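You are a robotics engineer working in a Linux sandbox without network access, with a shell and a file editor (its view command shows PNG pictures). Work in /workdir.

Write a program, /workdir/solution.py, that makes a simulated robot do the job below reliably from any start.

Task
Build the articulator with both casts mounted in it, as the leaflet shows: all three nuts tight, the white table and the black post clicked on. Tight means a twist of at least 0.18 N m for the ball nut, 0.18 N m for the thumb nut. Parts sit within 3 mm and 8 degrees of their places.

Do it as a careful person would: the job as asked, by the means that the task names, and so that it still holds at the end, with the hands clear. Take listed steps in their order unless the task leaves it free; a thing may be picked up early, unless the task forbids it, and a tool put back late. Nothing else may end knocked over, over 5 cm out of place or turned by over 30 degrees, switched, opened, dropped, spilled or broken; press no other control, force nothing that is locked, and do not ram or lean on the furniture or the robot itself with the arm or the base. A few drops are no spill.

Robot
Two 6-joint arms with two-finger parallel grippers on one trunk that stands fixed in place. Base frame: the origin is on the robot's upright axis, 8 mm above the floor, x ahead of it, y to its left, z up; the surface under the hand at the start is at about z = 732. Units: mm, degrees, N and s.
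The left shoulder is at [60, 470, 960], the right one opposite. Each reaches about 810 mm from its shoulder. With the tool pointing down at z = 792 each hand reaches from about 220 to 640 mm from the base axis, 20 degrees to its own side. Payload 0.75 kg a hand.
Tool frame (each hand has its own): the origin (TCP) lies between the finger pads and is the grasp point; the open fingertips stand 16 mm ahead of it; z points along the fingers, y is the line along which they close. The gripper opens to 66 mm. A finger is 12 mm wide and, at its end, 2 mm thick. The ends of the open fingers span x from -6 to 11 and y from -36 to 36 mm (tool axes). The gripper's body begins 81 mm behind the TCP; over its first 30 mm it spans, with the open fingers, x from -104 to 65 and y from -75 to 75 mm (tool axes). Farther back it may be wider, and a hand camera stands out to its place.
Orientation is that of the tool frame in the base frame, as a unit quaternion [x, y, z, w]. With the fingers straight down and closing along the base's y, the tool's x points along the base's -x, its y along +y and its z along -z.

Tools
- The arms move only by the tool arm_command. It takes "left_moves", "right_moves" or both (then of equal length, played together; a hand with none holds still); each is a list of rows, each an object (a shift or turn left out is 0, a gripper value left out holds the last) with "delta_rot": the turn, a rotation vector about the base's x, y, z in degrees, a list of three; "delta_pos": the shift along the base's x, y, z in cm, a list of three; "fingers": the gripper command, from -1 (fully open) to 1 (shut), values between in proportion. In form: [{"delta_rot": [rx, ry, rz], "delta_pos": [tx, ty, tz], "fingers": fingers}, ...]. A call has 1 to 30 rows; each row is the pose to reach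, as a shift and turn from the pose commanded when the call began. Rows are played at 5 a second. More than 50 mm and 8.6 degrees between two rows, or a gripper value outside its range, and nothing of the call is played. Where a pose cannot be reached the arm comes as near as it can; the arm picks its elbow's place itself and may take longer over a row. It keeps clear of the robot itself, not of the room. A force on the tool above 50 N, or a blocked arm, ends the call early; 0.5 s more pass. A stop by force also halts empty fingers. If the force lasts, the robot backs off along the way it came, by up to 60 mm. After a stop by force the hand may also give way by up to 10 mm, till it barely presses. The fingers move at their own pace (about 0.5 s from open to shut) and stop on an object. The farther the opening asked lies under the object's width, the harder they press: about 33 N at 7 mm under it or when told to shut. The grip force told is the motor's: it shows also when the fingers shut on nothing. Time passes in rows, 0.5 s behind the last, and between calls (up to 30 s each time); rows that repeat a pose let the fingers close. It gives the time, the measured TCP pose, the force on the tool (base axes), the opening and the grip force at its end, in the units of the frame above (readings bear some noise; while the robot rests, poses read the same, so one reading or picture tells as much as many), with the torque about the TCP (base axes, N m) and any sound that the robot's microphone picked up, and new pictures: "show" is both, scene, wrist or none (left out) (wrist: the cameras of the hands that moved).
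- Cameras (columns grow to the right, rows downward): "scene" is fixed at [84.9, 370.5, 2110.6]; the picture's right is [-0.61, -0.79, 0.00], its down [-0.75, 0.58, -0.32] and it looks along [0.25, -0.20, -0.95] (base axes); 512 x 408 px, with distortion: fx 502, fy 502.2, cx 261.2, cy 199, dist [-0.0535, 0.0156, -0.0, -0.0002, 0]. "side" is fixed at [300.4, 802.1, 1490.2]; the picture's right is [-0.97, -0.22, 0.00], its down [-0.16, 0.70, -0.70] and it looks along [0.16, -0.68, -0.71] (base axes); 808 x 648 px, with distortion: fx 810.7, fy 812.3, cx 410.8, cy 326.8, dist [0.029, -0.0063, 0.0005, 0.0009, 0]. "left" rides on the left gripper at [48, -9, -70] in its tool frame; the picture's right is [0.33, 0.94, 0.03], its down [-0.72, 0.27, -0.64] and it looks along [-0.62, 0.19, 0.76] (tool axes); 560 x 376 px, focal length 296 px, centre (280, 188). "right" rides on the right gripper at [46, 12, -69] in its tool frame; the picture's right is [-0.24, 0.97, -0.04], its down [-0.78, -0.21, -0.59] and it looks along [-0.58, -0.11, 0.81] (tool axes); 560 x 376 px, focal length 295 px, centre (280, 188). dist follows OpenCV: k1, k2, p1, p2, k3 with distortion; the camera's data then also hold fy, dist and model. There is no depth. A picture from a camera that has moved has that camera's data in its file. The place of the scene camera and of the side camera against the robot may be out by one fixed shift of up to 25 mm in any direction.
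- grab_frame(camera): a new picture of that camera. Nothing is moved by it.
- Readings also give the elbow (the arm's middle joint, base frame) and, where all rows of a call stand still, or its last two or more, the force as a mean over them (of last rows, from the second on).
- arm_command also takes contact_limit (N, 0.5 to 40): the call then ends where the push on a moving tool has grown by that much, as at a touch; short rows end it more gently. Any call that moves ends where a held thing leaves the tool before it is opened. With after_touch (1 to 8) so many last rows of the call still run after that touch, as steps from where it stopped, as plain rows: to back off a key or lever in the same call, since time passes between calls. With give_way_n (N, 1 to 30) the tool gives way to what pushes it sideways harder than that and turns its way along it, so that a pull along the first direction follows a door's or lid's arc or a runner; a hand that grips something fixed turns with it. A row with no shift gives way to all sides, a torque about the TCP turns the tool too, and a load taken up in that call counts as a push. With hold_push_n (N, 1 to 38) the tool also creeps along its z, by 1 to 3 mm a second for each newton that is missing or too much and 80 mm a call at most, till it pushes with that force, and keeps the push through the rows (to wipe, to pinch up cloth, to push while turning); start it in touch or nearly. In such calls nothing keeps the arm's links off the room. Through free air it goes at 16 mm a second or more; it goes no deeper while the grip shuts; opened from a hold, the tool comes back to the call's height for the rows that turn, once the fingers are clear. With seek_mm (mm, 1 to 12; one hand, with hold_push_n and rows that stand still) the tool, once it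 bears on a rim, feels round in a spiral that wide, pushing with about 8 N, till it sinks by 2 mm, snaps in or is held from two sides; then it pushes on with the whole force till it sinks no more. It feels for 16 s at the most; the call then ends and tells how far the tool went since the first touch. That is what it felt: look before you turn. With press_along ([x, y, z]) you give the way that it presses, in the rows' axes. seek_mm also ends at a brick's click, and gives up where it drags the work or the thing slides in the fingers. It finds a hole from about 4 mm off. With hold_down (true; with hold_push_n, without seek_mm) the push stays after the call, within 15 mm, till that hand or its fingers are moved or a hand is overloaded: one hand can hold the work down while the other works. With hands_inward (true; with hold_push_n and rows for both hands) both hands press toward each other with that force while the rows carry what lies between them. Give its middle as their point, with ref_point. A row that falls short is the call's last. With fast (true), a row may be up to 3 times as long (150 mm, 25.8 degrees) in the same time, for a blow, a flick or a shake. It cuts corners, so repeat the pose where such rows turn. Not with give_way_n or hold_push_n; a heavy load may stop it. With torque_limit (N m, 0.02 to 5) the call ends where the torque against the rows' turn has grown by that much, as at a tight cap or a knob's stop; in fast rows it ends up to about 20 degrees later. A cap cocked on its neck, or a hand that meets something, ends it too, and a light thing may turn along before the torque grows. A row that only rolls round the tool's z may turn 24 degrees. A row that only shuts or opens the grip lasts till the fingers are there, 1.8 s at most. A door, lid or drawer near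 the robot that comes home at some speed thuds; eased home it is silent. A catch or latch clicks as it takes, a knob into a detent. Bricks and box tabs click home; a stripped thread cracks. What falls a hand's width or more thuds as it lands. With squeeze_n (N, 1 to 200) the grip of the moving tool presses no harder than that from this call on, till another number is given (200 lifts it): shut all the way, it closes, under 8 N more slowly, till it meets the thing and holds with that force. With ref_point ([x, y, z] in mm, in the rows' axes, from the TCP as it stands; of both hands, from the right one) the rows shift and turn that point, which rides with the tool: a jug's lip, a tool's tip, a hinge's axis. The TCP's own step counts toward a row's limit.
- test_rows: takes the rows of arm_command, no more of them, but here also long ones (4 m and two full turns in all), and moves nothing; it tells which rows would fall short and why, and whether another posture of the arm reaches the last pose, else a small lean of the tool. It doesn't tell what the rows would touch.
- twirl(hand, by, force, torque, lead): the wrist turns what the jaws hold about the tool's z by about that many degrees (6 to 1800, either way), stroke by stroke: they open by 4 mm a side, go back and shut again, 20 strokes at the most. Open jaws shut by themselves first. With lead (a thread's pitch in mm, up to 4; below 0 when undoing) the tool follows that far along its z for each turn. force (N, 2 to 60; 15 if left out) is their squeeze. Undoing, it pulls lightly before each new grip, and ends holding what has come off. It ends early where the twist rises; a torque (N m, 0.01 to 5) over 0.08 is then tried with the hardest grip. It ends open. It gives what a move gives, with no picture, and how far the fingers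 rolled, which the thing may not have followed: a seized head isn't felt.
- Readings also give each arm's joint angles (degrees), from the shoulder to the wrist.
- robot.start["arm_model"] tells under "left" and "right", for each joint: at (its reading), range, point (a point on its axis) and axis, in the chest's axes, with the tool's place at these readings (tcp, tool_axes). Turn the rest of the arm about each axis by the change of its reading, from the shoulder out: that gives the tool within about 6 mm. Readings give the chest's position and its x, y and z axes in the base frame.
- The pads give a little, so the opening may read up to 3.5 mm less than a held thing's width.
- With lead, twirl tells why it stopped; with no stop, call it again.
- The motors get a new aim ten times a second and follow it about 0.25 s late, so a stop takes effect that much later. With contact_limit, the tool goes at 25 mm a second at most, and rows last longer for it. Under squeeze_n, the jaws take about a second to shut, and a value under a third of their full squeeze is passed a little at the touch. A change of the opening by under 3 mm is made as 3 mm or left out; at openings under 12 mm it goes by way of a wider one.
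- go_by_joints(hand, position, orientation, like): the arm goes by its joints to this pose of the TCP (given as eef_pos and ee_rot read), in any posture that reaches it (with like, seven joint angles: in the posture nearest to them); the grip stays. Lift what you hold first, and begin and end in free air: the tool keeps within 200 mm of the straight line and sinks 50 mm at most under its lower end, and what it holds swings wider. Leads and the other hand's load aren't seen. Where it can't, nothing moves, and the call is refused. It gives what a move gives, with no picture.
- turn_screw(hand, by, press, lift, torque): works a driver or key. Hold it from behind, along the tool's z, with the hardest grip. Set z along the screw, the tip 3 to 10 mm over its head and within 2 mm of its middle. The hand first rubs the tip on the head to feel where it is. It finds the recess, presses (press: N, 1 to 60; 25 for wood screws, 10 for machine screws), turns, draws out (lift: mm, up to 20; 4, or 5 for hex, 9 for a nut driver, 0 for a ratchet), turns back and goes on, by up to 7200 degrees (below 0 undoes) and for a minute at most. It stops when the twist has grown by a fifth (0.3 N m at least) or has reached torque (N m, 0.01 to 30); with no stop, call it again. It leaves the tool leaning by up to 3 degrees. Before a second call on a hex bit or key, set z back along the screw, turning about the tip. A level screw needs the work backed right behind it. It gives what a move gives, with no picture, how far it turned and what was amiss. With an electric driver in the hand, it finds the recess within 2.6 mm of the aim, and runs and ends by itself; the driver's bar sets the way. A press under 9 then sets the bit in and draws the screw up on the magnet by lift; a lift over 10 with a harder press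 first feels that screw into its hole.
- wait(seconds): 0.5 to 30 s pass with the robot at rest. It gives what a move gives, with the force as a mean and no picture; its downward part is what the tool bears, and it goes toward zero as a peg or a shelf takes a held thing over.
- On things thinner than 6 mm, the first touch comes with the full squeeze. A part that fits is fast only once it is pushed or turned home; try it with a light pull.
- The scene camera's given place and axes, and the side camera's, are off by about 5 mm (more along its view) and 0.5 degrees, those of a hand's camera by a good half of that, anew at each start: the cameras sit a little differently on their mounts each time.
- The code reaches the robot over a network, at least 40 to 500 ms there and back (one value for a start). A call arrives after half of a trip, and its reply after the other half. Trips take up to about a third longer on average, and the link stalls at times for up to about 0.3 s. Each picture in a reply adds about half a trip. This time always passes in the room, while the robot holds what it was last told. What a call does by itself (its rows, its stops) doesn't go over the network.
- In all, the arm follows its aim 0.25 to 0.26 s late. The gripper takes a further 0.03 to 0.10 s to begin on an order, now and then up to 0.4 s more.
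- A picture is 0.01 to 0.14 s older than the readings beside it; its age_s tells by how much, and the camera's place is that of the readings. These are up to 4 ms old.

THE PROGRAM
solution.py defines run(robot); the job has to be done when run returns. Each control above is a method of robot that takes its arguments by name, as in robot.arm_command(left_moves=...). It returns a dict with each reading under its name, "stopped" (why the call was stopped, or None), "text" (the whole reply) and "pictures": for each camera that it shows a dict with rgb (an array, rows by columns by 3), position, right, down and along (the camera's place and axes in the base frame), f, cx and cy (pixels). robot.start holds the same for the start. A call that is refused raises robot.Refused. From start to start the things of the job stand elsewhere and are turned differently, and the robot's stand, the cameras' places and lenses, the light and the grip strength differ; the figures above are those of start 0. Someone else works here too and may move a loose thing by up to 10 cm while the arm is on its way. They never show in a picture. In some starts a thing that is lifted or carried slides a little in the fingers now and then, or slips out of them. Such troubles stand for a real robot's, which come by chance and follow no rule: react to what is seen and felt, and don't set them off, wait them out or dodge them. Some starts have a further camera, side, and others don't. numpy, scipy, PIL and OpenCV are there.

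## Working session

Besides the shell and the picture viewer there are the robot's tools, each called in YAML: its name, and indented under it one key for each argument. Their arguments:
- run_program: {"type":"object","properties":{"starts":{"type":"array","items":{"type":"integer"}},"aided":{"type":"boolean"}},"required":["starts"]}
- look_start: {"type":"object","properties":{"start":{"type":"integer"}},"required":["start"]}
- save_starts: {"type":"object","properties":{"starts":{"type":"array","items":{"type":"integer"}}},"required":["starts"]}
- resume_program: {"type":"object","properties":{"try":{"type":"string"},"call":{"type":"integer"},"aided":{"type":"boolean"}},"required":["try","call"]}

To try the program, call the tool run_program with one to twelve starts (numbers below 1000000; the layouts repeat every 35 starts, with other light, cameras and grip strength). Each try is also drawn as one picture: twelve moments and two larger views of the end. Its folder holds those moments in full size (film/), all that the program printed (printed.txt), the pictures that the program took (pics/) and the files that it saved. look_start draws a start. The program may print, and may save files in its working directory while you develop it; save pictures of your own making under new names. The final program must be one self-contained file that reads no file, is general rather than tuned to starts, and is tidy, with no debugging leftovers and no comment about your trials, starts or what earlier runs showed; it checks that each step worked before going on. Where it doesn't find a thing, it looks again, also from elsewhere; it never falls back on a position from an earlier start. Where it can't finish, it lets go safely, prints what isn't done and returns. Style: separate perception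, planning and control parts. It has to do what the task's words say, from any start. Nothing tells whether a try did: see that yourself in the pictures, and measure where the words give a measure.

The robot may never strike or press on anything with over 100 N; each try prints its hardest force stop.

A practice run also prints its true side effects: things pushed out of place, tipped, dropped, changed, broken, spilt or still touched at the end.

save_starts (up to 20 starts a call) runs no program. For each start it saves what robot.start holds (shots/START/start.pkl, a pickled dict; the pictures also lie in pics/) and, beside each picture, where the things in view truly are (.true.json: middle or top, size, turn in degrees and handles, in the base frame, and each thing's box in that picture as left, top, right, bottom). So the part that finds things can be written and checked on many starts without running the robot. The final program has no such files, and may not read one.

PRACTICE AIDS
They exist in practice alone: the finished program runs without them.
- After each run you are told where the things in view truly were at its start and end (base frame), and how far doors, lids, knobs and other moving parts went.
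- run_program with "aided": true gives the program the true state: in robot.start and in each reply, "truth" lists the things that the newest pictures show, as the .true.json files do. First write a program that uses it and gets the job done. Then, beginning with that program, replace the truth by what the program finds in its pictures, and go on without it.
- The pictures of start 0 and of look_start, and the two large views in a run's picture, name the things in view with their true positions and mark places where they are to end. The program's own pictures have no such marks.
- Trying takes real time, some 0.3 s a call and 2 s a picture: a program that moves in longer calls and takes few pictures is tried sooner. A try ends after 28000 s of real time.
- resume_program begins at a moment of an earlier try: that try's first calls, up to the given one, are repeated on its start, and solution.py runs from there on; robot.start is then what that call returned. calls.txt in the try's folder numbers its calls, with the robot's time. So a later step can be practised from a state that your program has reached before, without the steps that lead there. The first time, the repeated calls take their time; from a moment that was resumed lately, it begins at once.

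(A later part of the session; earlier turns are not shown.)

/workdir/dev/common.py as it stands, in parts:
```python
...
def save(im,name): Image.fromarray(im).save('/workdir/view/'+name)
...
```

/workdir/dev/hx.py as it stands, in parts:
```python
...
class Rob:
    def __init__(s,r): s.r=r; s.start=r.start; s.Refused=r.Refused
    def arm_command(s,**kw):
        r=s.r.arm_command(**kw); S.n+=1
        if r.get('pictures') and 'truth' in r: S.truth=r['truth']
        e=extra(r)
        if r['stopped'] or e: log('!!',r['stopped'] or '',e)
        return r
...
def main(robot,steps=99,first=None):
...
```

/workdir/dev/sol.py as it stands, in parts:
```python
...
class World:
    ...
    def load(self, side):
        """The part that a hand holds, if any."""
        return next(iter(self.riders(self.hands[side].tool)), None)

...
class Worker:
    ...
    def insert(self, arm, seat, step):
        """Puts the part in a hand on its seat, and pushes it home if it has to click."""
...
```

```bash
cd /workdir && sed -n 300,345p runs/063_start231/calls.txt | tr '\n' ';' | sed 's/ arm_command//g'; echo; ls runs/063_start231/pics | grep png | tr '\n' ' ' | sed 's/.png//g' | cut -c1-3000; ls runs/063_start231/film; cat dev/hx.py
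```

```text
300 829.4 s;301 831.5 s;302 837.8 s;303 839.0 s;304 844.3 s;305 851.1 s;306 858.0 s;307 865.3 s;308 869.4 s;309 874.0 s;310 876.3 s;311 878.5 s;312 881.7 s;313 886.4 s;314 888.6 s;315 891.2 s;316 894.4 s;317 898.2 s;318 900.6 s;319 902.8 s;320 906.6 s;321 909.9 s;322 912.3 s;323 914.5 s;324 919.2 s;325 922.4 s;326 924.6 s;327 926.9 s;328 931.5 s;329 943.6 s;330 950.5 s;331 957.3 s;332 965.3 s;333 969.4 s;334 974.0 s;335 976.2 s;336 978.5 s;337 981.7 s;338 986.4 s;339 988.6 s;340 991.1 s;341 994.3 s;342 998.1 s;343 1000.6 s;344 1002.7 s;345 1006.5 s;
000_left 000_right 000_scene 000_side 002_left 004_left 005_left 007_left 008_left 010_left 011_left 013_left 014_left 016_left 019_right 020_right 022_right 023_right 025_right 026_right 028_right 029_right 031_right 032_right 034_right 038_right 041_right 044_right 045_right 055_right 057_right 058_right 059_right 060_right 062_right 073_right 076_right 077_right 082_right 085_right 086_right 095_right 099_right 103_right 106_left 107_left 111_left 114_left 115_left 123_left 127_left 131_left 135_left 136_left 137_left 140_left 143_left 144_left 151_left 154_right 155_right 164_right 166_right 168_right 176_right 180_right 184_right 187_left 188_left 193_left 195_left 196_left 207_left 209_right 210_right 214_right 216_right 217_left 218_left 223_right 224_right 235_right 243_right 261_right 274_right 284_right 297_right 309_right 319_right 332_right 341_right 344_left 347_right 348_right 349_right 350_right 352_left 353_left 354_left 355_left 356_left 357_left 359_left 360_left 361_left 362_left 364_right 365_right 366_right 367_right 368_right 369_right 370_right 371_right 372_right 373_right 374_right 376_right 377_right 379_left 380_left 381_left 382_left 383_left 384_left 385_left 386_left 387_left 389_left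 391_right 392_right 393_right 394_right 395_right 396_right 397_right 398_right 399_right 400_right 401_right 402_right 403_right 406_left 407_left 408_left 409_left 410_left 411_left 412_left 413_left 414_left 415_left 417_right 418_right 419_right 420_right 421_right 423_right 424_right 425_right 426_right 427_right 428_right 429_right 430_right 432_left 433_left 434_left 436_left 437_left 438_left 439_left 440_left 441_left 442_left 444_right 445_right 446_right 447_right 448_right 449_right 450_right 451_right 452_right 453_right 454_right 456_right 457_right 459_left 460_left 461_left 462_left 463_left 464_left 465_left 466_left 467_left 468_left 470_right 471_right 472_right 474_right 475_right 476_right 477_right 478_right 479_right 480_right 481_right 482_right 483_right 485_left 486_left 487_left 488_left 489_left 491_left 492_left 493_left 494_left 495_left 497_right 498_right 499_right 500_right 501_right 502_right 503_right 504_right 505_right 506_right 507_right 508_right 509_right 512_left 513_left 514_left 515_left 516_left 517_left 518_left 519_left 520_left 521_left 523_right 524_right 525_right 526_right 527_right 528_right 529_right 530_right 531_right 532_right 
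00_0s.png
01_37s.png
02_105s.png
03_191s.png
04_274s.png
05_386s.png
06_478s.png
07_668s.png
08_944s.png
09_1169s.png
10_1370s.png
11_1529s.png
"""dev harness: logging, pickling, resume"""
import sol,pickle,copyreg,time,os,traceback,glob
from sol import *
from PIL import Image
np.set_printoptions(precision=1,suppress=True,linewidth=250)
KIND={'articulator frame':FRAME,'upper arm':ARM,'cross bar':CROSS_BAR,'black mounting plate':BLACK_PLATE,'red mounting plate':RED_PLATE,'wax bite':WAX,'yellow mounted cast':YELLOW_CAST,'blue mounted cast':BLUE_CAST,'pin table':TABLE,'thumb nut':THUMB_NUT,'ball nut':BALL_NUT,'column':COLUMN,'prop post':POST,'incisal pin':PIN}
def kind_of(n): return next(k for k in KIT if k.name==n)
def shape_of(n): return kind_of(n).shape
sol.kind_of=kind_of; sol.shape_of=shape_of; kind_of.__module__=shape_of.__module__='sol'
copyreg.pickle(Kind,lambda k:(kind_of,(k.name,))); copyreg.pickle(Shape,lambda s:(shape_of,(next(k.name for k in KIT if k.shape is s),)))
class S: gw=0; n=0; job=None; depth=0; pic=0; truth=[]; shots=[]
def log(*a): print(f'{S.n:4d}'+' '*S.depth,*a,file=open('log.txt','a'))
def f(v): return '('+' '.join(f'{x:.1f}' for x in v)+')'
def extra(r):
    t=r['text'].split('chest axes')[-1].strip().split('\n')[1:]
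    return ' | '.join(l for l in t if l.strip() and not l.startswith(('stopped','stops so far')) and 'mean force' not in l and '.png' not in l and not l.startswith(('pictures','truth')))[:300]
class Rob:
    def __init__(s,r): s.r=r; s.start=r.start; s.Refused=r.Refused
    def arm_command(s,**kw):
        r=s.r.arm_command(**kw); S.n+=1
        if r.get('pictures') and 'truth' in r: S.truth=r['truth']
        e=extra(r)
        if r['stopped'] or e: log('!!',r['stopped'] or '',e)
        return r
def state(p):
    W=S.job.world; F=W.part(FRAME); P=p.place(); c=carry(W.sized(P),p.shape.centre)
    o=f'bel {f(c)} y{heading(P[:3,0]):.0f} t{angle_between(P[:3,2],UP):.1f}'
    T=[t for t in S.truth if KIND.get(t['name']) is p.kind]
    if T:
        t=min(T,key=lambda t:np.linalg.norm(t['centre']-c)); o+=f" | true-bel {f(t['centre']-c)} y{t['yaw']:.0f} t{t.get('tilt',0):.0f}"
        tf=[t for t in S.truth if KIND.get(t['name']) is FRAME]
        if tf and p.parent is F:
            tf=tf[0]; o+=' inframe '+f((rot_z(tf['yaw']).T@(np.array(t['centre'])-tf['centre'])+(0,0,tf['size'][2]/2-t['size'][2]/2))/W.scale+(F.shape.centre-p.shape.centre)*(1,1,0))
    if p.parent is F: o+=' loc '+f(p.local[:3,3]/W.scale)
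    return o
def overlay(arm,parts,tag):
    W=S.job.world; sh=arm.shot(); im=cv2.resize((255*(arm.reply['pictures'][arm.side]['rgb']/255.)**.7).astype(np.uint8),None,fx=2,fy=2,interpolation=cv2.INTER_CUBIC)
    for p in parts:
        c=Contour(sh.view,p.shape,W.belief.relation(arm.hand.camera,p)[0],W.scale,W.screens(arm.hand,p))
        for u in np.round(c.pixels*2+.5).astype(int): im[u[1]:u[1]+2,u[0]:u[0]+2]=(255,0,255)
    Image.fromarray(im).save(f'o{S.n:04d}_{tag}.jpg',quality=88)
def wrap_(cls,name,after=None,before=None,indent=False):
    fn=getattr(cls,name)
    def g(self,*a,**k):
        if before: before(self,*a,**k)
        S.depth+=indent
        try: r=fn(self,*a,**k)
        except Trouble as e:
            if not hasattr(e,'told'): e.told=1; log('TROUBLE',e)
            raise
        except Exception as e:
            if not hasattr(e,'told'): e.told=1; log('ERROR',traceback.format_exc()[-900:])
            raise
        finally: S.depth-=indent
        if after: after(self,r,*a,**k)
        return r
    setattr(cls,name,g)
def dump(tag):
    j=S.job; A=j.worker.arms.values(); r=next(iter(A)).robot
    for a in A: a.robot=None
    pickle.dump(j,open(f's{S.n}.pkl','wb'))
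    for a in A: a.robot=r
    log('DUMP',tag,'t',max(a.reply['time_s'] for a in A),'real',round(time.time()-S.t0))
def ft(a): return f"F{f(a.reply[a.side+'_ft_force'])} T{a.reply[a.side+'_torque'][2]} w{a.opening} tip{f(carry(a.tool,FINGERTIP))}"
def tool(T): return f'lean {np.degrees(np.arctan2(-T[2,0],-T[2,2])):.0f} tilt {np.degrees(np.arcsin(T[2,1])):.0f}'
def install():
    for n in ('search','put_down','hover','insert','push_home','touch','screw','recover','let_go','tighten','tour','poke'):
        if hasattr(Worker,n): wrap_(Worker,n,before=lambda s,*a,n=n,**k:log(n),indent=True)
    wrap_(Worker,'pick',before=lambda s,a,p,g:log('pick',a.side,p.kind.name,tool(p.place()@g.tool),'q',a.hand.joints_for(p.place()@g.tool).round()),indent=True)
    wrap_(Worker,'look',lambda s,r,a,p,*_,**k:(log(f'look {p.kind.name} {r:.2f}',state(p)),overlay(a,[p]+s.world.riders(p)+[q for q in [s.world.load(a.side)] if q and p is s.frame],p.kind.name.split()[0])))
    def law(s,r,a,*_,**k):
        p=s.world.load(a.side); log('work',r,state(s.frame),*(['\n'+' '*(9+S.depth),state(p)] if p else [])); overlay(a,[s.frame]+[q for q in s.world.parts if q is p or q.parent is s.frame],'work')
    def rec(W,sh,p):
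        a=S.job.worker.arms[sh.side]; pickle.dump((W,(a.side,a.reply['pictures'][a.side],a.joints,a.ways,a.opening),W.kit.index(p),S.truth),open(f'w{S.n:04d}_{W.kit.index(p)}.pkl','wb'))
    wrap_(World,'watch',before=rec)
    def fa(F,p,shots,area): pickle.dump((F,p,[(s.side,s.view.raw,s.joints,s.ways,s.opening) for s in shots],area,S.truth),open(f'f{S.n:04d}.pkl','wb'))
    wrap_(Finder,'suspects',lambda F,r,*_:log('suspects',*map(f,r)),fa); wrap_(Finder,'find_frame',lambda F,r,*_:log('found',r,state(S.job.frame)),lambda F,s,a:fa(F,None,s,a))
    wrap_(Finder,'find_tumbled',lambda F,r,p,*_:log('found',round(r,2),state(p)),fa); wrap_(View,'__init__',lambda v,r,p:setattr(v,'raw',p))
    wrap_(Arm,'wiggle',lambda a,r,*_:log('wiggled',ft(a)),lambda a,*_:log('wiggle',ft(a)))
    wrap_(Worker,'lower',lambda s,r,a,pl,*_,**k:log('lower',r,f(s.world.load(a.side).place()[:3,3]-pl()[:3,3]),tool(a.tool),ft(a)))
    wrap_(Worker,'close_on',before=lambda s,a,p,g:setattr(S,'gw',g.width)); wrap_(Arm,'grip',lambda a,r,o,**k:log('shut',round(S.gw,1),ft(a)) if o==0 and k else 0)
    wrap_(Arm,'settle',lambda a,r,g,p,*_,**k:log('settle',f(a.miss(g,p))))
    wrap_(Arm,'press',lambda a,r,F,*_,**k:log('press',a.side,F,ft(a)))
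    wrap_(Arm,'spin',lambda a,r,*_,**k:log('spin',r,round(a.joints[5]),ft(a)))
    wrap_(Arm,'play',lambda a,r,*_,**k:print(S.n,int(a.side=='left'),int(r),*np.round([*a.aim,*a.joints,*a.reply[a.side+'_ft_force'],*a.reply[a.side+'_torque'],a.burden,a.reply['time_s']],2),file=open('aims.txt','a')))
    wrap_(Arm,'start_afresh',before=lambda a:log('ASTRAY',a.side,a.aim-a.slack_aim(),a.joints.round())); wrap_(Arm,'tug',lambda a,r:log('tug',r,ft(a)))
    wrap_(Arm,'lift',lambda a,r,*_:log('burden',round(a.burden,1),ft(a) if a.pace<.3 else ''))
    wrap_(Job,'prepare',before=lambda j:dump('== prepare'))
    wrap_(Job,'advance',before=lambda j:dump('== '+j.steps_left[0].kind.name))
    wrap_(Arm,'shot',lambda a,r:S.shots.append((a.side,a.reply['pictures'][a.side],a.joints,a.ways,a.opening)) if not S.job.worker.planner else 0)
    def sv(s,r): pickle.dump((S.start,S.shots),open('survey.pkl','wb')); S.shots=[]; __import__('ctypes').CDLL(None).malloc_trim(0); log('scale',round(s.world.scale,3),'bench',round(s.world.bench_height,1),*[a.hand.arm.errors[:6] for a in s.arms.values()])
    wrap_(Worker,'survey',sv)
def inject(chance,seed,kinds=None):
    """opens the fingers part way through a flight with a load"""
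    rng=np.random.default_rng(seed); fly=Worker.fly; done=set()
    def g(w,a,goal,*r,**k):
        p=w.world.load(a.side)
        if p and p not in done and p is not w.frame and (kinds is None or p.kind in kinds):
            done.add(p)
            if rng.uniform()<chance:
                w.park(a.partner); path=w.planner.flight(a.side,a.tool,goal); aims=[q+a.lead(q,np.zeros(6)) for q in path]
                rows=[x for pr in zip([a.aim,*aims],aims) for x in a.rows_between(*pr,a.pace)]; n=min(len(rows),int(rng.integers(3,11))); rows=(rows+rows[-1:]*2)[:n+2]; o=forward(a.side,a.aim)
                mv=[dict(delta_pos=((t[:3,3]-o[:3,3])/10).tolist(),delta_rot=np.degrees(to_twist(pose(t[:3,:3]@o[:3,:3].T))[3:]).tolist(),**({'fingers':-1} if i>=n-1 else {})) for i,t in enumerate(forward(a.side,q) for q in rows)]
                rp=a.robot.arm_command(**{a.side+'_moves':mv}); a.take_reply(rp); a.aim=a.slack_aim() if rp['stopped'] else rows[-1]; a.grip(0)
                log('INJECTED',p.kind.name,f(p.place()[:3,3])); raise Trouble('injected drop of '+p.kind.name)
        return fly(w,a,goal,*r,**k)
    Worker.fly=g
def main(robot,steps=99,first=None):
    S.t0=time.time(); install(); R=Rob(robot); S.start=robot.start; init=Job.__init__
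    def make(j,r):
        S.job=j
        if robot.start['time_s']>1:
            fn=open('/workdir/dev/resume.txt').read().strip(); S.n=int(os.path.basename(fn)[1:-4]); vars(j).update(vars(pickle.load(open(fn,'rb'))))
            for a in j.worker.arms.values(): a.robot=r
            for p in j.world.kit: p.clingy=getattr(p,'clingy',False)
            if first: first(j)
        else: init(j,r)
    Job.__init__=make
    def stop(j,p,st):
        if len(j.mounted)>=steps or os.path.exists('/workdir/STOP'): raise KeyboardInterrupt
    wrap_(Job,'mount',before=stop)
    try: sol.run(R); log('END',len(S.job.mounted),'real',round(time.time()-S.t0))
    except KeyboardInterrupt: dump('stop')
    except Exception: log('CRASH',traceback.format_exc()[-1200:]); print('CRASH')
    if S.shots: pickle.dump((S.start,S.shots),open('survey.pkl','wb'))
```

```bash
cd /workdir && cat > dev/pg.py <<'E'
import sys,cv2,numpy as np,glob
from PIL import Image
ims=[]
for a in sys.argv[1:]:
    if 'start' in a: r=sorted(glob.glob(f'/workdir/runs/*{a}'))[-1]; continue
    f=sorted(glob.glob(f'{r}/pics/{int(a):03d}_*.png'))[0]
    im=(255*(np.array(Image.open(f).convert('RGB'))/255.)**.7).astype(np.uint8); im=cv2.resize(im,(448,300)); cv2.putText(im,f.split('/')[-1],(4,16),0,.55,(255,255,0),1); ims.append(im)
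while len(ims)%3: ims.append(ims[0]*0)
Image.fromarray(np.vstack([np.hstack(ims[i:i+3]) for i in range(0,len(ims),3)])).save('/workdir/view/a.png')
E
python dev/pg.py 063_start231 216 224 235 243 261 274 284 297 309
```

```text
(no output)
```

View /workdir/view/a.png

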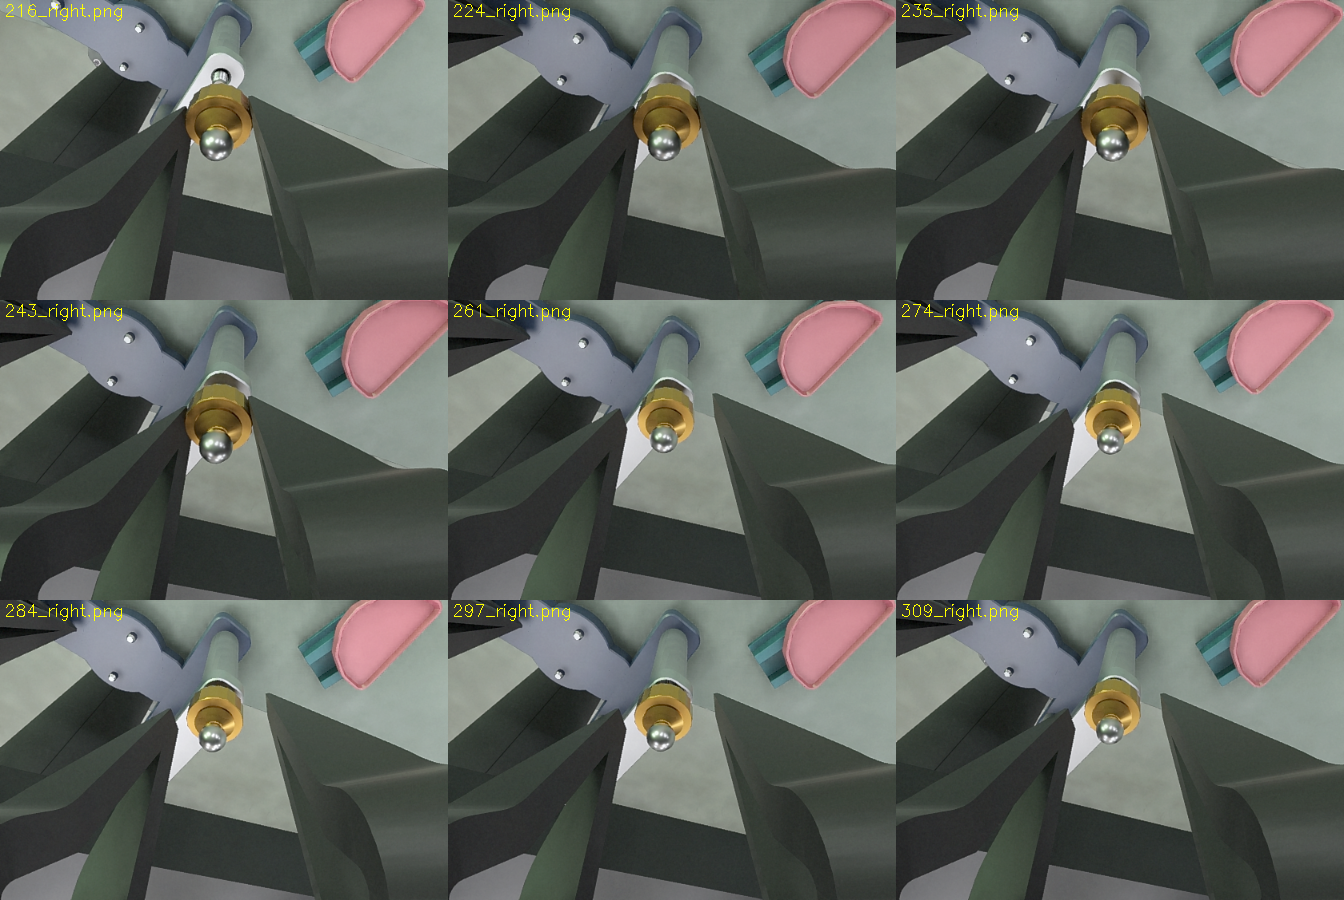

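```bash
cd /workdir && python dev/pg.py 063_start231 319 332 341 344 347 348 349 350 352; for n in 309 319 332 341 344 347 348; do python -c "
import json,glob;d=json.load(open(glob.glob('runs/063_start231/pics/${n}_*.json')[0]));print($n,{k:d[k] for k in d if k in('position','time_s','age_s')})"; done
```

```text
309 {'position': [387.9, -203.2, 930.5], 'age_s': 0.045}
319 {'position': [386.2, -202.0, 928.3], 'age_s': 0.041}
332 {'position': [385.2, -202.4, 926.1], 'age_s': 0.016}
341 {'position': [355.3, -170.4, 969.3], 'age_s': 0.024}
344 {'position': [335.8, -82.5, 904.2], 'age_s': 0.026}
347 {'position': [355.4, -170.4, 969.4], 'age_s': 0.043}
348 {'position': [280.3, -96.2, 1019.2], 'age_s': 0.029}
```

View /workdir/view/a.png

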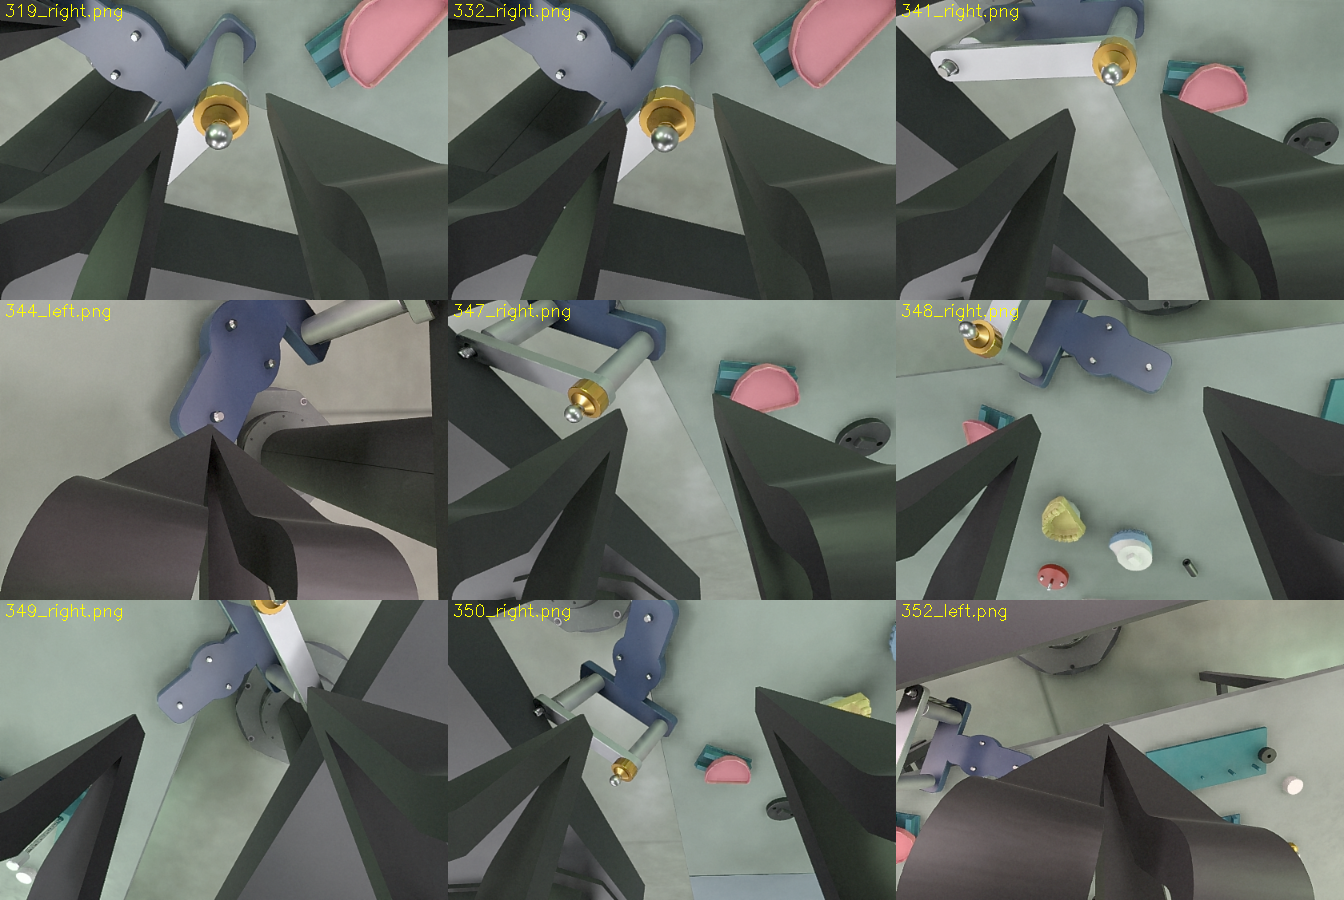

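```bash
cd /workdir && grep -n "class \|def " src/6_find.py; sed -n '/^class BenchMap/,$p' src/6_find.py; grep -n "WORK_AREA" src/*.py | head
```

```text
8:def level_grid(area, step):
12:def resting(shape, rotation, spot, scale):
18:class Finder:
21:    def __init__(self, world):
24:    def open_pixels(self, shot):
36:    def tint_map(self, shots, tints, points, expected=0.5):
49:    def learn_bench_colour(self, shots):
59:    def support(self, points):
67:    def propose(self, kind, shots, area, posture, height):
91:    def choose(self, part, guesses, shots, enough=0.25, odds=lambda: 1.0):
117:    def outlook(self, shot, part):
124:    def find(self, part, shots):
133:    def find_pin(self, shots):
141:    def find_kit(self, shots):
148:    def find_frame(self, shots, area):
160:    def suspects(self, kind, shots, area):
175:    def postures(self, kind, count, slant):
188:    def coverage(self, shot, kind, spot, rotations, centres):
206:    def tumbles(self, kind, shots, spot, flat):
224:    def gleam(self, shot, part):
234:    def plausibility(self, part, shots):
250:    def find_tumbled(self, part, shots, spot):
261:class BenchMap:
268:    def __init__(self, finder, shots):
293:    def find_leaflet(self, bare, paper):
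312:    def cells(self, points):
315:    def read(self, layer, points):
319:    def draw(self, bodies):
325:    def outline_in(self, view, back):
333:    def footprints(self, layout):
337:    def room(self, layout):
class BenchMap:
    """Where the bench is bare, and what stands on it or near it besides the parts."""

    STEP = 2.5
    GROOVES = [oblong(12, -45, 45, 0) + (x, 0, 0) for x in (-19, 19)]  # between the rails that bear the cross bar
    ROBOT = [block(212, 900, 700, 855, -25), *[drum(95, 855, 1010, x, y, 12) for x, y, _ in SHOULDER.values()]]

    def __init__(self, finder, shots):
        self.world = finder.world
        self.spots = level_grid(WORK_AREA, self.STEP)
        bare = np.uint8(finder.tint_map(shots, ("bench", "shade"), self.spots) > 0.02)
        racks = np.uint8(finder.tint_map(shots, ("teal",), self.spots + 10 * UP) > 0.02)
        paper = finder.tint_map(shots, ("white", "steel", "floor"), self.spots)
        perched = [part for part in self.world.parts if part.kind in RACKED]
        standing = self.footprints({part: part.place() for part in self.world.parts if part not in perched})
        covered = self.footprints({part: part.place() for part in perched})
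        racks = cv2.morphologyEx(racks & ~cv2.dilate(standing, disc(3)), cv2.MORPH_OPEN, disc(1))
        racks = cv2.morphologyEx(racks | covered, cv2.MORPH_CLOSE, disc(3))
        known = cv2.dilate(standing | racks, disc(4))
        leaflets = self.find_leaflet(bare | known, np.where(known, -0.5, paper))
        self.solids = self.ROBOT + leaflets
        self.bare = cv2.morphologyEx(bare | cv2.dilate(standing, disc(2)), cv2.MORPH_CLOSE, disc(4)) & ~racks
        self.ground = cv2.erode(cv2.morphologyEx(self.bare | racks, cv2.MORPH_CLOSE, disc(20)), disc(2))
        tall = (1 - cv2.morphologyEx(self.bare | racks, cv2.MORPH_CLOSE, disc(6))) * (self.spots[..., 0] > 520)
        for leaflet in leaflets:
            tall &= ~cv2.dilate(self.draw([leaflet.corners]), disc(4))
        tall = np.minimum(15 * tall + 2 * self.STEP * cv2.distanceTransform(tall, cv2.DIST_L2, 3), 160)
        bars = [part.place() for part in perched if part.kind is CROSS_BAR]
        grooves = self.draw(carry(bar, groove) for bar in bars for groove in self.GROOVES)
        self.heights = np.maximum(np.float32(racks * (RACK_HEIGHT - 9.0 * grooves)), tall)
        self.broad_heights = cv2.dilate(self.heights, disc(7))

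    def find_leaflet(self, bare, paper):
        """The wedge under the leaflet, which leans back from a long straight edge of paper on the bench."""
        foot = self.spots[2:-2][(paper[4:] > 0.05) & (bare[:-4] > 0)]
        foot = foot[(np.abs(foot[:, 0] - 620) < 140) & (np.abs(foot[:, 1]) < 380)]
        bins = np.arange(300.0, 900.0, 2.0)
        votes = [(counts.max(), yaw, bins[counts.argmax()] + 1) for yaw in np.arange(-30, 30, 0.5)
                 for counts in [np.convolve(np.histogram(foot @ rot_z(yaw)[:, 0], bins)[0], np.ones(3), "same")]]
        count, yaw, distance = max(votes)
        if count < 40:
            return []
        points = self.spots @ rot_z(yaw)
        strip = np.abs(points[..., 0] - distance - 9) < 6
        order = np.argsort(points[strip][:, 1])
        along, total = points[strip][order, 1], np.cumsum(1 - 2.0 * bare[strip][order] * (paper[strip][order] < 0.05))
        middle = np.searchsorted(along, np.median([y for x, y, _ in foot @ rot_z(yaw) if abs(x - distance) < 4]))
        ends = along[total[:middle + 1].argmin()], along[middle + total[middle:].argmax()]
        corners = [(distance + back, y, z) for y in ends for back, z in ((0, 0), (150, 0), (150, 275))]
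        return [Solid(carry(self.world.bench.place() @ pose(rot_z(yaw)), np.array(corners)))]

    def cells(self, points):
        return (points[..., 1::-1] - WORK_AREA[0, ::-1]) / self.STEP

    def read(self, layer, points):
        cells = np.clip(np.rint(self.cells(points)), 0, np.array(layer.shape[::-1]) - 1).astype(int)
        return layer[cells[..., 1], cells[..., 0]]

    def draw(self, bodies):
        mask = np.zeros(self.spots.shape[:2], np.uint8)
        for corners in bodies:
            fill(mask, self.cells(corners))
        return mask

    def outline_in(self, view, back):
        """The pixels of a view that show the bench or what lies on it. `back` is the base in the camera's axes."""
        square = np.array([(x, y, 0.0) for x in (300, 500) for y in (-100, 100)])
        seen = carry(back @ self.world.bench.place(), square)
        pixels = view.focal * seen[:, :2] / seen[:, 2:] + view.centre
        mask = cv2.warpPerspective(self.ground, cv2.findHomography(self.cells(square), pixels)[0], tuple(view.size))
        return mask & ~view.silhouette(self, back)

    def footprints(self, layout):
        return self.draw(carry(self.world.sized(place), solid.corners)
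                         for part, place in layout.items() for solid in part.shape.solids)

    def room(self, layout):
        """For each spot, how far the bare bench reaches around it."""
        free = cv2.copyMakeBorder((self.bare & ~self.footprints(layout))[1:-1, 1:-1], 1, 1, 1, 1, cv2.BORDER_CONSTANT)
        return self.STEP * cv2.distanceTransform(free, cv2.DIST_L2, 5)
src/6_find.py:3:WORK_AREA = np.array([[170.0, -600.0], [790.0, 570.0]])
src/6_find.py:128:                  for group in self.propose(kind, batch, WORK_AREA, rot_y(90 * (kind is POST)),
src/6_find.py:270:        self.spots = level_grid(WORK_AREA, self.STEP)
src/6_find.py:313:        return (points[..., 1::-1] - WORK_AREA[0, ::-1]) / self.STEP
src/9_skills.py:111:        shots = self.glances(spot, self.FAR) if spot[0] > WORK_AREA[0, 0] else []
src/9_skills.py:112:        if shots and self.hunt(part, shots, np.clip(spot[:2] + [[-170], [170]], *WORK_AREA)):
src/9_skills.py:114:        if not self.hunt(part, shots + self.tour(self.world.random.uniform(-15, 15)), WORK_AREA):
```

```bash
cd /workdir && sed -n '/^class Finder/,/def suspects/p' src/6_find.py | head -150; ls dev; ls runs/*/survey.pkl | wc -l; ls shots | tr '\n' ' '
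```

```text
class Finder:
    """Finds parts whose place is not known: colours propose places, and edges confirm one of them."""

    def __init__(self, world):
        self.world, self.bench = world, None

    def open_pixels(self, shot):
        """Where a shot shows neither a finger nor a known part, nor what lies beside the mapped bench."""
        world, hand = self.world, self.world.recall(shot)
        back = invert(hand.camera.place())
        mask = cv2.dilate(sum(shot.view.silhouette(*screen[:2]) for screen in hand.finger_screens()), np.ones((9, 9)))
        for part in world.parts:
            if part.kind is not STAND:
                mask |= shot.view.silhouette(part.shape, back @ world.sized(part.place()))
        if self.bench:
            mask |= 1 - self.bench.outline_in(shot.view, back)
        return np.float32(cv2.dilate(mask, np.ones((5, 5))) == 0)

    def tint_map(self, shots, tints, points, expected=0.5):
        """How much more than expected points (bench axes) show these tints in the shots; 0 where they are unseen."""
        votes, weights = 0.0, 0.3
        for shot in shots:
            hand = self.world.recall(shot)
            seen = cv2.transform(np.float32(points), (invert(hand.camera.place()) @ self.world.bench.place())[:3])
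            pixels = shot.view.project(seen)
            tint, shown = cv2.split(shot.view.read(cv2.merge([shot.view.tint(tints, hand.bench_colour),
                                                              self.open_pixels(shot)]), pixels))
            shown = shown * shot.view.contains(pixels) * (seen[..., 2] > 20) / (0.5 + (seen[..., 2] / 500) ** 2)
            votes, weights = votes + shown * (tint - expected), weights + shown
        return np.float32(votes / weights)

    def learn_bench_colour(self, shots):
        for side, hand in self.world.hands.items():
            points = carry(self.world.bench.place(), level_grid(np.array([[300, -500], [600, 500]]), 10.0))
            samples = []
            for shot in (shot for shot in shots if shot.side == side):
                pixels = shot.view.project(carry(invert(self.world.recall(shot).camera.place()), points))
                shown = shot.view.contains(pixels) & (shot.view.read(self.open_pixels(shot), pixels) > 0.9)
                samples.append(shot.view.read(shot.view.image, pixels)[shown])
            hand.bench_colour = np.median(colour_of(np.vstack(samples)), axis=0)

    def support(self, points):
        """The height of the stand's plate at the points that lie over it, else 0."""
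        stand = self.world.part(STAND)
        if not stand.parent:
            return np.zeros(points.shape[:-1])
        corner = stand.shape.solids[0].corners.max(0)
        return corner[2] * np.all(np.abs(carry(invert(stand.local), points)[..., :2]) < corner[:2], axis=-1)

    def propose(self, kind, shots, area, posture, height):
        """The likeliest places (bench axes) for a part in this posture, in groups that differ by yaw alone."""
        patch, tints = kind.look(posture)
        scale, step = self.world.scale, np.clip(patch.radius / 12, 1.5, 4.0)
        rest = self.world.sized(resting(kind.shape, posture, np.zeros(3), scale))
        solids = [carry(rest, solid.corners) for solid in patch.solids]
        widest = max(solids, key=lambda corners: np.ptp(corners[:, 0]) * np.ptp(corners[:, 1]))
        spots = level_grid(area, step)
        spots[..., 2] = self.support(spots) if height is None else height
        tints = self.tint_map(shots, tints, spots + UP * (widest[:, 2].max() - 0.3 * np.ptp(widest[:, 2])))
        half = int(scale * patch.radius / step) + 5
        period = max(kind.period, 1) if abs(posture[2, 2]) > 0.99 else 360
        yaws = np.arange(0, period, 10 if kind.shape.radius > 60 else 15)
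        scores = [contrast_map(tints, [(corners @ rot_z(yaw).T)[:, 1::-1] / step for corners in solids], half, 3)
                  for yaw in yaws]
        best, groups = np.max(scores, axis=0), []
        while len(groups) < 4 and best.max() > 0.12:
            cell = np.unravel_index(best.argmax(), best.shape)
            groups.append([resting(kind.shape, rot_z(yaw) @ posture, spots[cell], scale)
                           for yaw, score in zip(yaws, scores) if score[cell] > best[cell] - 0.1])
            nearby = np.linalg.norm(spots - spots[cell], axis=-1) < 0.4 * kind.shape.radius
            best[nearby | (best < 0.5 * best[cell])] = 0
        return groups

    def choose(self, part, guesses, shots, enough=0.25, odds=lambda: 1.0):
        """Believes that one of the guesses which the shots bear out best, if they bear out any.

        A guess is a place in the bench's axes, and by how much its height and its tilt may be off."""
        world, belief = self.world, self.world.belief
        before, riders = belief.snapshot(), [rider for rider in world.riders(part) if rider.kind.period]
        best = enough, before
        for place, (rise, tilt) in guesses:
            level = pose(place[:3, :3].T, world.scale * part.shape.centre * (1, 1, place[2, 2] < 0.99))
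            size = 1.5 + part.shape.radius / 40
            deviations = spread((size, size, 0.05 + rise), (tilt, tilt, max(tilt, 5.0)))
            belief.restart(part, world.bench, place, deviations, level)
            evidence = 0.0
            for shot in sorted(shots, key=lambda shot: -self.outlook(shot, part)):
                evidence += world.see(shot, part, 0.15 if riders else 0.4, 0.15)
                evidence += sum(world.see(shot, rider) for rider in riders)
            evidence /= 1 + tilt / 60
            if evidence > best[0] and evidence * odds() > best[0]:
                best = evidence * odds(), belief.snapshot()
            belief.restore(before)
        belief.restore(best[1])
        if best[1] is before:
            return 0.0
        world.correct_turn(shots, part)
        return best[0]

    def outlook(self, shot, part):
        """The share of a part's corners that lie in a shot, clear of the fingers."""
        hand = self.world.hands[shot.side]
        camera = forward(shot.side, shot.joints + hand.arm.errors[:6]) @ hand.camera.local
        corners = carry(invert(camera) @ part.place(), part.shape.corners[::4])
        return np.mean(shot.view.contains(shot.view.project(corners), 10) & ~hidden(corners, hand.finger_screens()))

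    def find(self, part, shots):
        """Looks all over the bench for a part that lies as the kit is laid out."""
        kind, batches = part.kind, [shots] if self.world.parts else [[shot] for shot in shots]
        places = [place for batch in batches
                  for group in self.propose(kind, batch, WORK_AREA, rot_y(90 * (kind is POST)),
                                            RACK_HEIGHT if kind in RACKED else None)[:4 if batch is shots else 1]
                  for place in group]
        self.choose(part, product(places, [RACKED.get(kind, (0, 0))]), shots)

    def find_pin(self, shots):
        """Looks for the pin at both ends of its stand, which also settles which way round that stands."""
        pin, stand = self.world.part(PIN), self.world.part(STAND)
        holder, turned = shift(*stand.shape.solids[1].centre[:2], 8.4), stand.local @ pose(rot_z(180))
        self.choose(pin, product([stand.local @ holder, turned @ holder], [(1.0, 1.0)]), shots, -1.0)
        if pin.known and np.linalg.norm((pin.local - turned @ holder)[:3, 3]) < 30:
            self.world.belief.restart(stand, self.world.bench, turned, spread(1.0, 1.0))

    def find_kit(self, shots):
        for part in self.world.kit:
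            if not part.known and part.kind is not PIN:
                self.find(part, shots)
            elif not part.known and self.world.part(STAND).known:
                self.find_pin(shots)

    def find_frame(self, shots, area):
        """Looks for the frame, also by way of the uppermost part on it that is not round."""
        frame = self.world.part(FRAME)
        places = sum(self.propose(FRAME, shots, area, np.eye(3), 0.0), [])
        riders = [rider for rider in self.world.riders(frame) if rider.kind.period]
        if riders:
            top = max(riders, key=lambda rider: rider.local[2, 3])
            back = invert(pose(rot_z(heading(top.local[:3, 0])), top.local[:3, 3]))
            tops = sum(self.propose(top.kind, shots, area, np.eye(3), top.local[2, 3])[:2], [])
            places += [place @ twin @ back for place in tops for twin in twins(top.kind)]
        return self.choose(frame, product(places, [(0, 0)]), shots)

    def suspects(self, kind, shots, area):
__pycache__
aims.py
arm0.py
ba.npy
ba.py
bar.py
bar2.py
cal.py
cal2.py
cb.py
chk.py
cls.py
cmdfit.py
col.pkl
col.py
common.py
cover.py
crops.py
ctl.py
drops.py
dv.py
e_screw.py
e_stick.py
e_stick2.py
e_tight.py
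ed.py
ex1.py
exp.py
far.py
fing.pkl
fing.py
fing2.py
fix.py
fric.py
fric2.py
fric3.py
fv.py
hx.py
inh.py
inh2.py
ins.py
kin.py
kn.py
leaf.py
lint.py
log.txt
maps.py
mem.py
mfit.py
mock.py
mode.txt
nut2.py
nutlow.py
off.py
ov.pkl
ov.py
pg.py
pin1.py
pin2.py
pin3.py
qual.py
qual2.py
reach.py
recs.pkl
recs.py
rect.py
refit.py
resume.txt
sfm.py
show.py
sol.py
sol_035.py
sol_037.py
sol_042.py
sol_049.py
sol_050.py
sol_062.py
sol_old.py
spins.py
stats.py
stub.py
sv.py
t1.py
t2.py
t3.py
tb.py
tc.py
tf.py
tg.py
tm.py
tp.py
tq.py
trace.py
ts.py
ts2.py
tt.py
tv.py
vw.py
w0.pkl
w1.pkl
w20.pkl
yawt.py
118
0 1 10 11 12 13 14 15 16 17 18 19 2 20 21 22 23 24 25 26 27 28 29 3 30 31 32 33 34 4 5 6 7 8 9 
```

```bash
cd /workdir && cat dev/maps.py; cat dev/tf.py | head -40; sed -n '/^TINTS/,/^$/p' src/*.py; sed -n '/^class View/,/^class [A-U]/p' src/3_fit.py | head -110; cat dev/stub.py
```

```text
from common import *
from kin import *
def proj(p,X):
    R=np.array([p['right'],p['down'],p['along']]); K=np.array([[p['f'],0,p['cx']],[0,p.get('fy',p['f']),p['cy']],[0,0,1]])
    return cv2.projectPoints((X-p['position'])@R.T,np.zeros(3),np.zeros(3),K,p.get('dist',np.zeros(5)))[0][:,0]
k=3.0
xs=np.arange(850,120,-k); ys=np.arange(580,-580,-k)
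G=np.stack(np.meshgrid(xs,ys,[745.],indexing='ij'),-1).reshape(-1,3)
ims=[]
px=lambda x,y:(int((580-y)/k),int((850-x)/k))
for i in range(35):
    s=start(i); O=[]
    for c in('scene','side'):
        p=s['pictures'][c]; u=proj(p,G).reshape(len(xs),len(ys),2).astype(np.float32)
        O.append(cv2.remap(p['rgb'],u,None,cv2.INTER_LINEAR))
    dark=cv2.dilate(cv2.morphologyEx(((O[0].max(2)<80)&(np.ptp(O[0],axis=2)<18)).astype(np.uint8),cv2.MORPH_OPEN,np.ones((9,9))),np.ones((5,5)))>0
    im=np.where((dark&(O[1].max(2)>0))[...,None],O[1],O[0]).copy()
    for y in(470,-470): cv2.circle(im,px(60,y),int(560/k),(255,255,255),1)
    ims.append(im)
save(grid(ims,5,1,list(range(35))),'a.png')
from sol import *
import common,glob,pickle,time,sys
from common import grid,save
np.set_printoptions(precision=1,suppress=True,linewidth=250)
KIND={'articulator frame':FRAME,'upper arm':ARM,'cross bar':CROSS_BAR,'black mounting plate':BLACK_PLATE,'red mounting plate':RED_PLATE,'wax bite':WAX,'yellow mounted cast':YELLOW_CAST,'blue mounted cast':BLUE_CAST,'pin table':TABLE,'thumb nut':THUMB_NUT,'ball nut':BALL_NUT,'column':COLUMN,'prop post':POST,'incisal pin':PIN}
import copyreg,sol
def kind_of(n): return next(k for k in KIT if k.name==n)
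def shape_of(n): return kind_of(n).shape
sol.kind_of=kind_of; sol.shape_of=shape_of; kind_of.__module__=shape_of.__module__='sol'
copyreg.pickle(Kind,lambda k:(kind_of,(k.name,))); copyreg.pickle(Shape,lambda s:(shape_of,(next(k.name for k in KIT if k.shape is s),)))
STARTS=[2,3,5,7,9,12,19,20,21,25,28,31]
def load(i,run="*",n=22):
    st,L=pickle.load(open(sorted(glob.glob(f'/workdir/runs/{run}_start{i}/survey.pkl'))[-1],'rb'))
    return st,[Shot(h,View(p),q,w,o) for h,p,q,w,o in L[:n]]
def errors(W,T):
    o=[]; A=np.array([carry(W.sized(p.place()),p.shape.centre) for p in W.parts if p.kind is not STAND]); B=np.array([min((t['centre'] for t in T),key=lambda t:np.linalg.norm(t-c)) for c in A]); g=np.linalg.norm(A-B-np.median(A-B,0),axis=1)<8; A,B=A[g],B[g]; R=Rotation.align_vectors(B-B.mean(0),A-A.mean(0))[0].as_matrix(); G=pose(R,B.mean(0)-R@A.mean(0)); o.append(str((A-B).mean(0)))
    for p in W.kit:
        if not p.parent: o.append(f'MISSING {p.kind.name}'); continue
        if p.kind is STAND: continue
        P=G@p.place(); c=carry(W.sized(P),p.shape.centre); t=min((t for t in T if KIND[t['name']] is p.kind),key=lambda t:np.linalg.norm(t['centre']-c))
        d=c-t['centre']; dy=wrap(heading(P[:3,2])-t['yaw']) if p.kind is POST else wrap(heading(P[:3,0])-t['yaw'],p.kind.period) if p.kind.period else 0
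        tl=angle_between(P[:3,2],UP)-t.get('tilt',0)
        if np.linalg.norm(d)>2.5 or abs(dy)>4 or abs(tl)>4: o.append(f'{p.kind.name} {d} {dy:.0f} {tl:.0f}')
    return o
def det(i):
    st,shots=load(i); W=World(st); F=Finder(W)
    for s in shots: W.see_fingers(s)
    F.learn_bench_colour(shots); F.find_kit(shots); return W,F,shots
if __name__=='__main__':
  for i in [int(a) for a in sys.argv[1:]] or STARTS:
    t=time.time(); W,F,shots=det(i); print(i,round(time.time()-t),round(W.scale,3),errors(W,common.truth(i%35)),np.array([getattr(p,'ev',0) for p in W.kit]),flush=True)
def crops(W,shots,c,parts=(),r=45,k=2):
    o=[]
    for s in shots:
        h=W.recall(s); p=carry(invert(h.camera.place()),np.array(c,float)); u=s.view.project(p)
        if p[2]<30 or not s.view.contains(u) or hidden(p[None],h.finger_screens())[0]: continue
        im=cv2.resize(cv2.getRectSubPix(s.view.image.astype(np.uint8),(2*r,2*r),tuple(u)),None,fx=k,fy=k,interpolation=cv2.INTER_CUBIC)
        for q in parts:
            if q.parent:
                for v in ((Contour(s.view,q.shape,W.belief.relation(h.camera,q)[0],W.scale).pixels-u+r)*k).astype(int):
TINTS = {"bench": ((-0.05, 0.0, 0.0), (0.25, 0.035, 0.035)), "shade": ((-0.55, 0.0, 0.0), (0.2, 0.04, 0.04)),
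         "floor": ((-0.1, 0.2, 0.06), (0.35, 0.05, 0.07)), "teal": ((-0.55, -0.55, -0.36), (0.4, 0.17, 0.12)),
         "navy": ((-0.64, -0.11, -0.4), (0.25, 0.09, 0.12)), "sky": ((-0.1, -0.1, -0.2), (0.25, 0.08, 0.07)),
         "black": ((-1.15, 0.09, -0.03), (0.28, 0.06, 0.055)), "steel": ((0.0, 0.1, -0.045), (0.3, 0.045, 0.035)),
         "white": ((0.42, 0.11, 0.0), (0.22, 0.05, 0.05)), "gold": ((-0.4, 0.33, 0.9), (0.5, 0.14, 0.35)),
         "yellow": ((-0.02, 0.24, 0.48), (0.25, 0.08, 0.16)), "red": ((-0.6, 1.15, 0.57), (0.27, 0.28, 0.28)),
         "pink": ((-0.05, 0.73, 0.2), (0.2, 0.14, 0.14))}

class View:
    """One picture of a hand camera, prepared for finding edges and colours."""

    def __init__(self, picture):
        self.image = cv2.GaussianBlur(np.asarray(picture["rgb"], np.float32), (0, 0), 0.6)
        self.focal = picture["f"]
        self.centre = np.array([picture["cx"], picture["cy"]]) - 0.5
        self.size = np.array(self.image.shape[1::-1])
        tones = np.log(cv2.GaussianBlur(self.image, (0, 0), 0.7) + 25)
        across, down = (cv2.Sobel(tones, -1, *order, scale=0.125) for order in ((1, 0), (0, 1)))
        xx, xy, yy = (cv2.transform(term, np.ones((1, 3))) for term in (across * across, across * down, down * down))
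        self.grain = cv2.merge([xx - yy, 2 * xy]) / (xx + yy + 0.05 ** 2)[..., None]
        self.soft_grain = cv2.GaussianBlur(self.grain, (0, 0), 1.6)
        self.tints = None

    def tint(self, names, bench_colour):
        """How likely each pixel has one of these tints. A hole is a small spot darker than its rim."""
        if self.tints is None:
            colours = colour_of(self.image) - bench_colour
            odds = [(1 + cv2.transform((colours - np.float32(mean)) ** 2, 1 / np.square([width])) / 6) ** -5
                    for mean, width in TINTS.values()]
            self.tints = dict(zip(TINTS, np.uint8(255 * np.array(odds) / (sum(odds) + 0.003))))
            rims = cv2.morphologyEx(colours[..., 0], cv2.MORPH_CLOSE, np.ones((21, 21)))
            self.tints["hole"] = np.uint8(255 * np.clip(1.6 * (rims - colours[..., 0]) - 0.3, 0, 1))
        return sum(self.tints[name] / np.float32(255) for name in names)

    def silhouette(self, shape, place, behind=None):
        """The pixels of a shape's solids, or of those alone that hide one of the points `behind`."""
        mask, back = np.zeros(self.image.shape[:2], np.uint8), invert(place)
        for solid in shape.solids:
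            corners = carry(place, solid.corners)
            in_front = behind is None or solid.hides(carry(back, behind), back[:3, 3], 0.0).any()
            if in_front and corners[:, 2].max() > 10:
                fill(mask, self.project(corners))
        return mask

    def project(self, points):
        return self.focal * points[..., :2] / np.maximum(points[..., 2:], 1.0) + self.centre

    def contains(self, pixels, margin=3):
        return np.all((pixels > margin) & (pixels < self.size - 1 - margin), axis=-1)

    @staticmethod
    def read(layer, pixels):
        return cv2.remap(layer, pixels.astype(np.float32), None, cv2.INTER_LINEAR, borderMode=cv2.BORDER_REPLICATE)


def hidden(points, screens):
    """Which points (camera axes) lie behind one of the screens, each a shape, its place and a margin."""
    result = np.zeros(len(points), bool)
    for shape, place, margin in screens:
        back = invert(place)
        local = carry(back, points)
        for solid in shape.solids:
            result |= solid.hides(local, back[:3, 3], margin)
    return result


class Contour:
import sys; sys.path.insert(0,'/workdir/dev')
import hx
def run(robot):
    hx.Job.ATTEMPTS=4
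    hx.main(robot)
```

View /workdir/runs/063_start207/film.png

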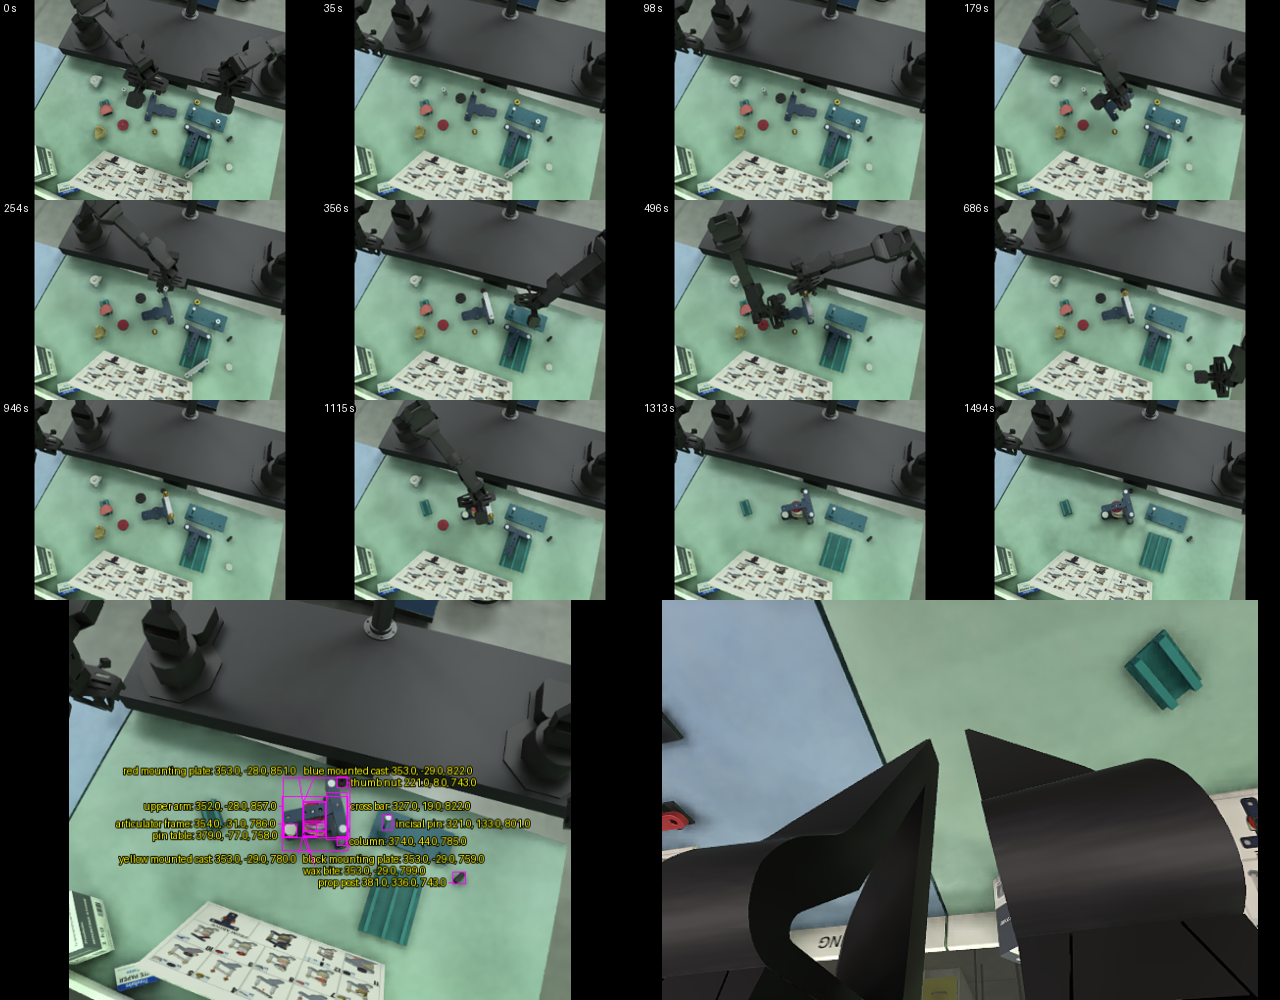

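```bash
cd /workdir && cat > solution.py <<'E'
import sys; sys.path.insert(0,'/workdir/dev')
import hx
def run(robot):
    hx.main(robot,steps=0)
E
```

```text
(no output)
```

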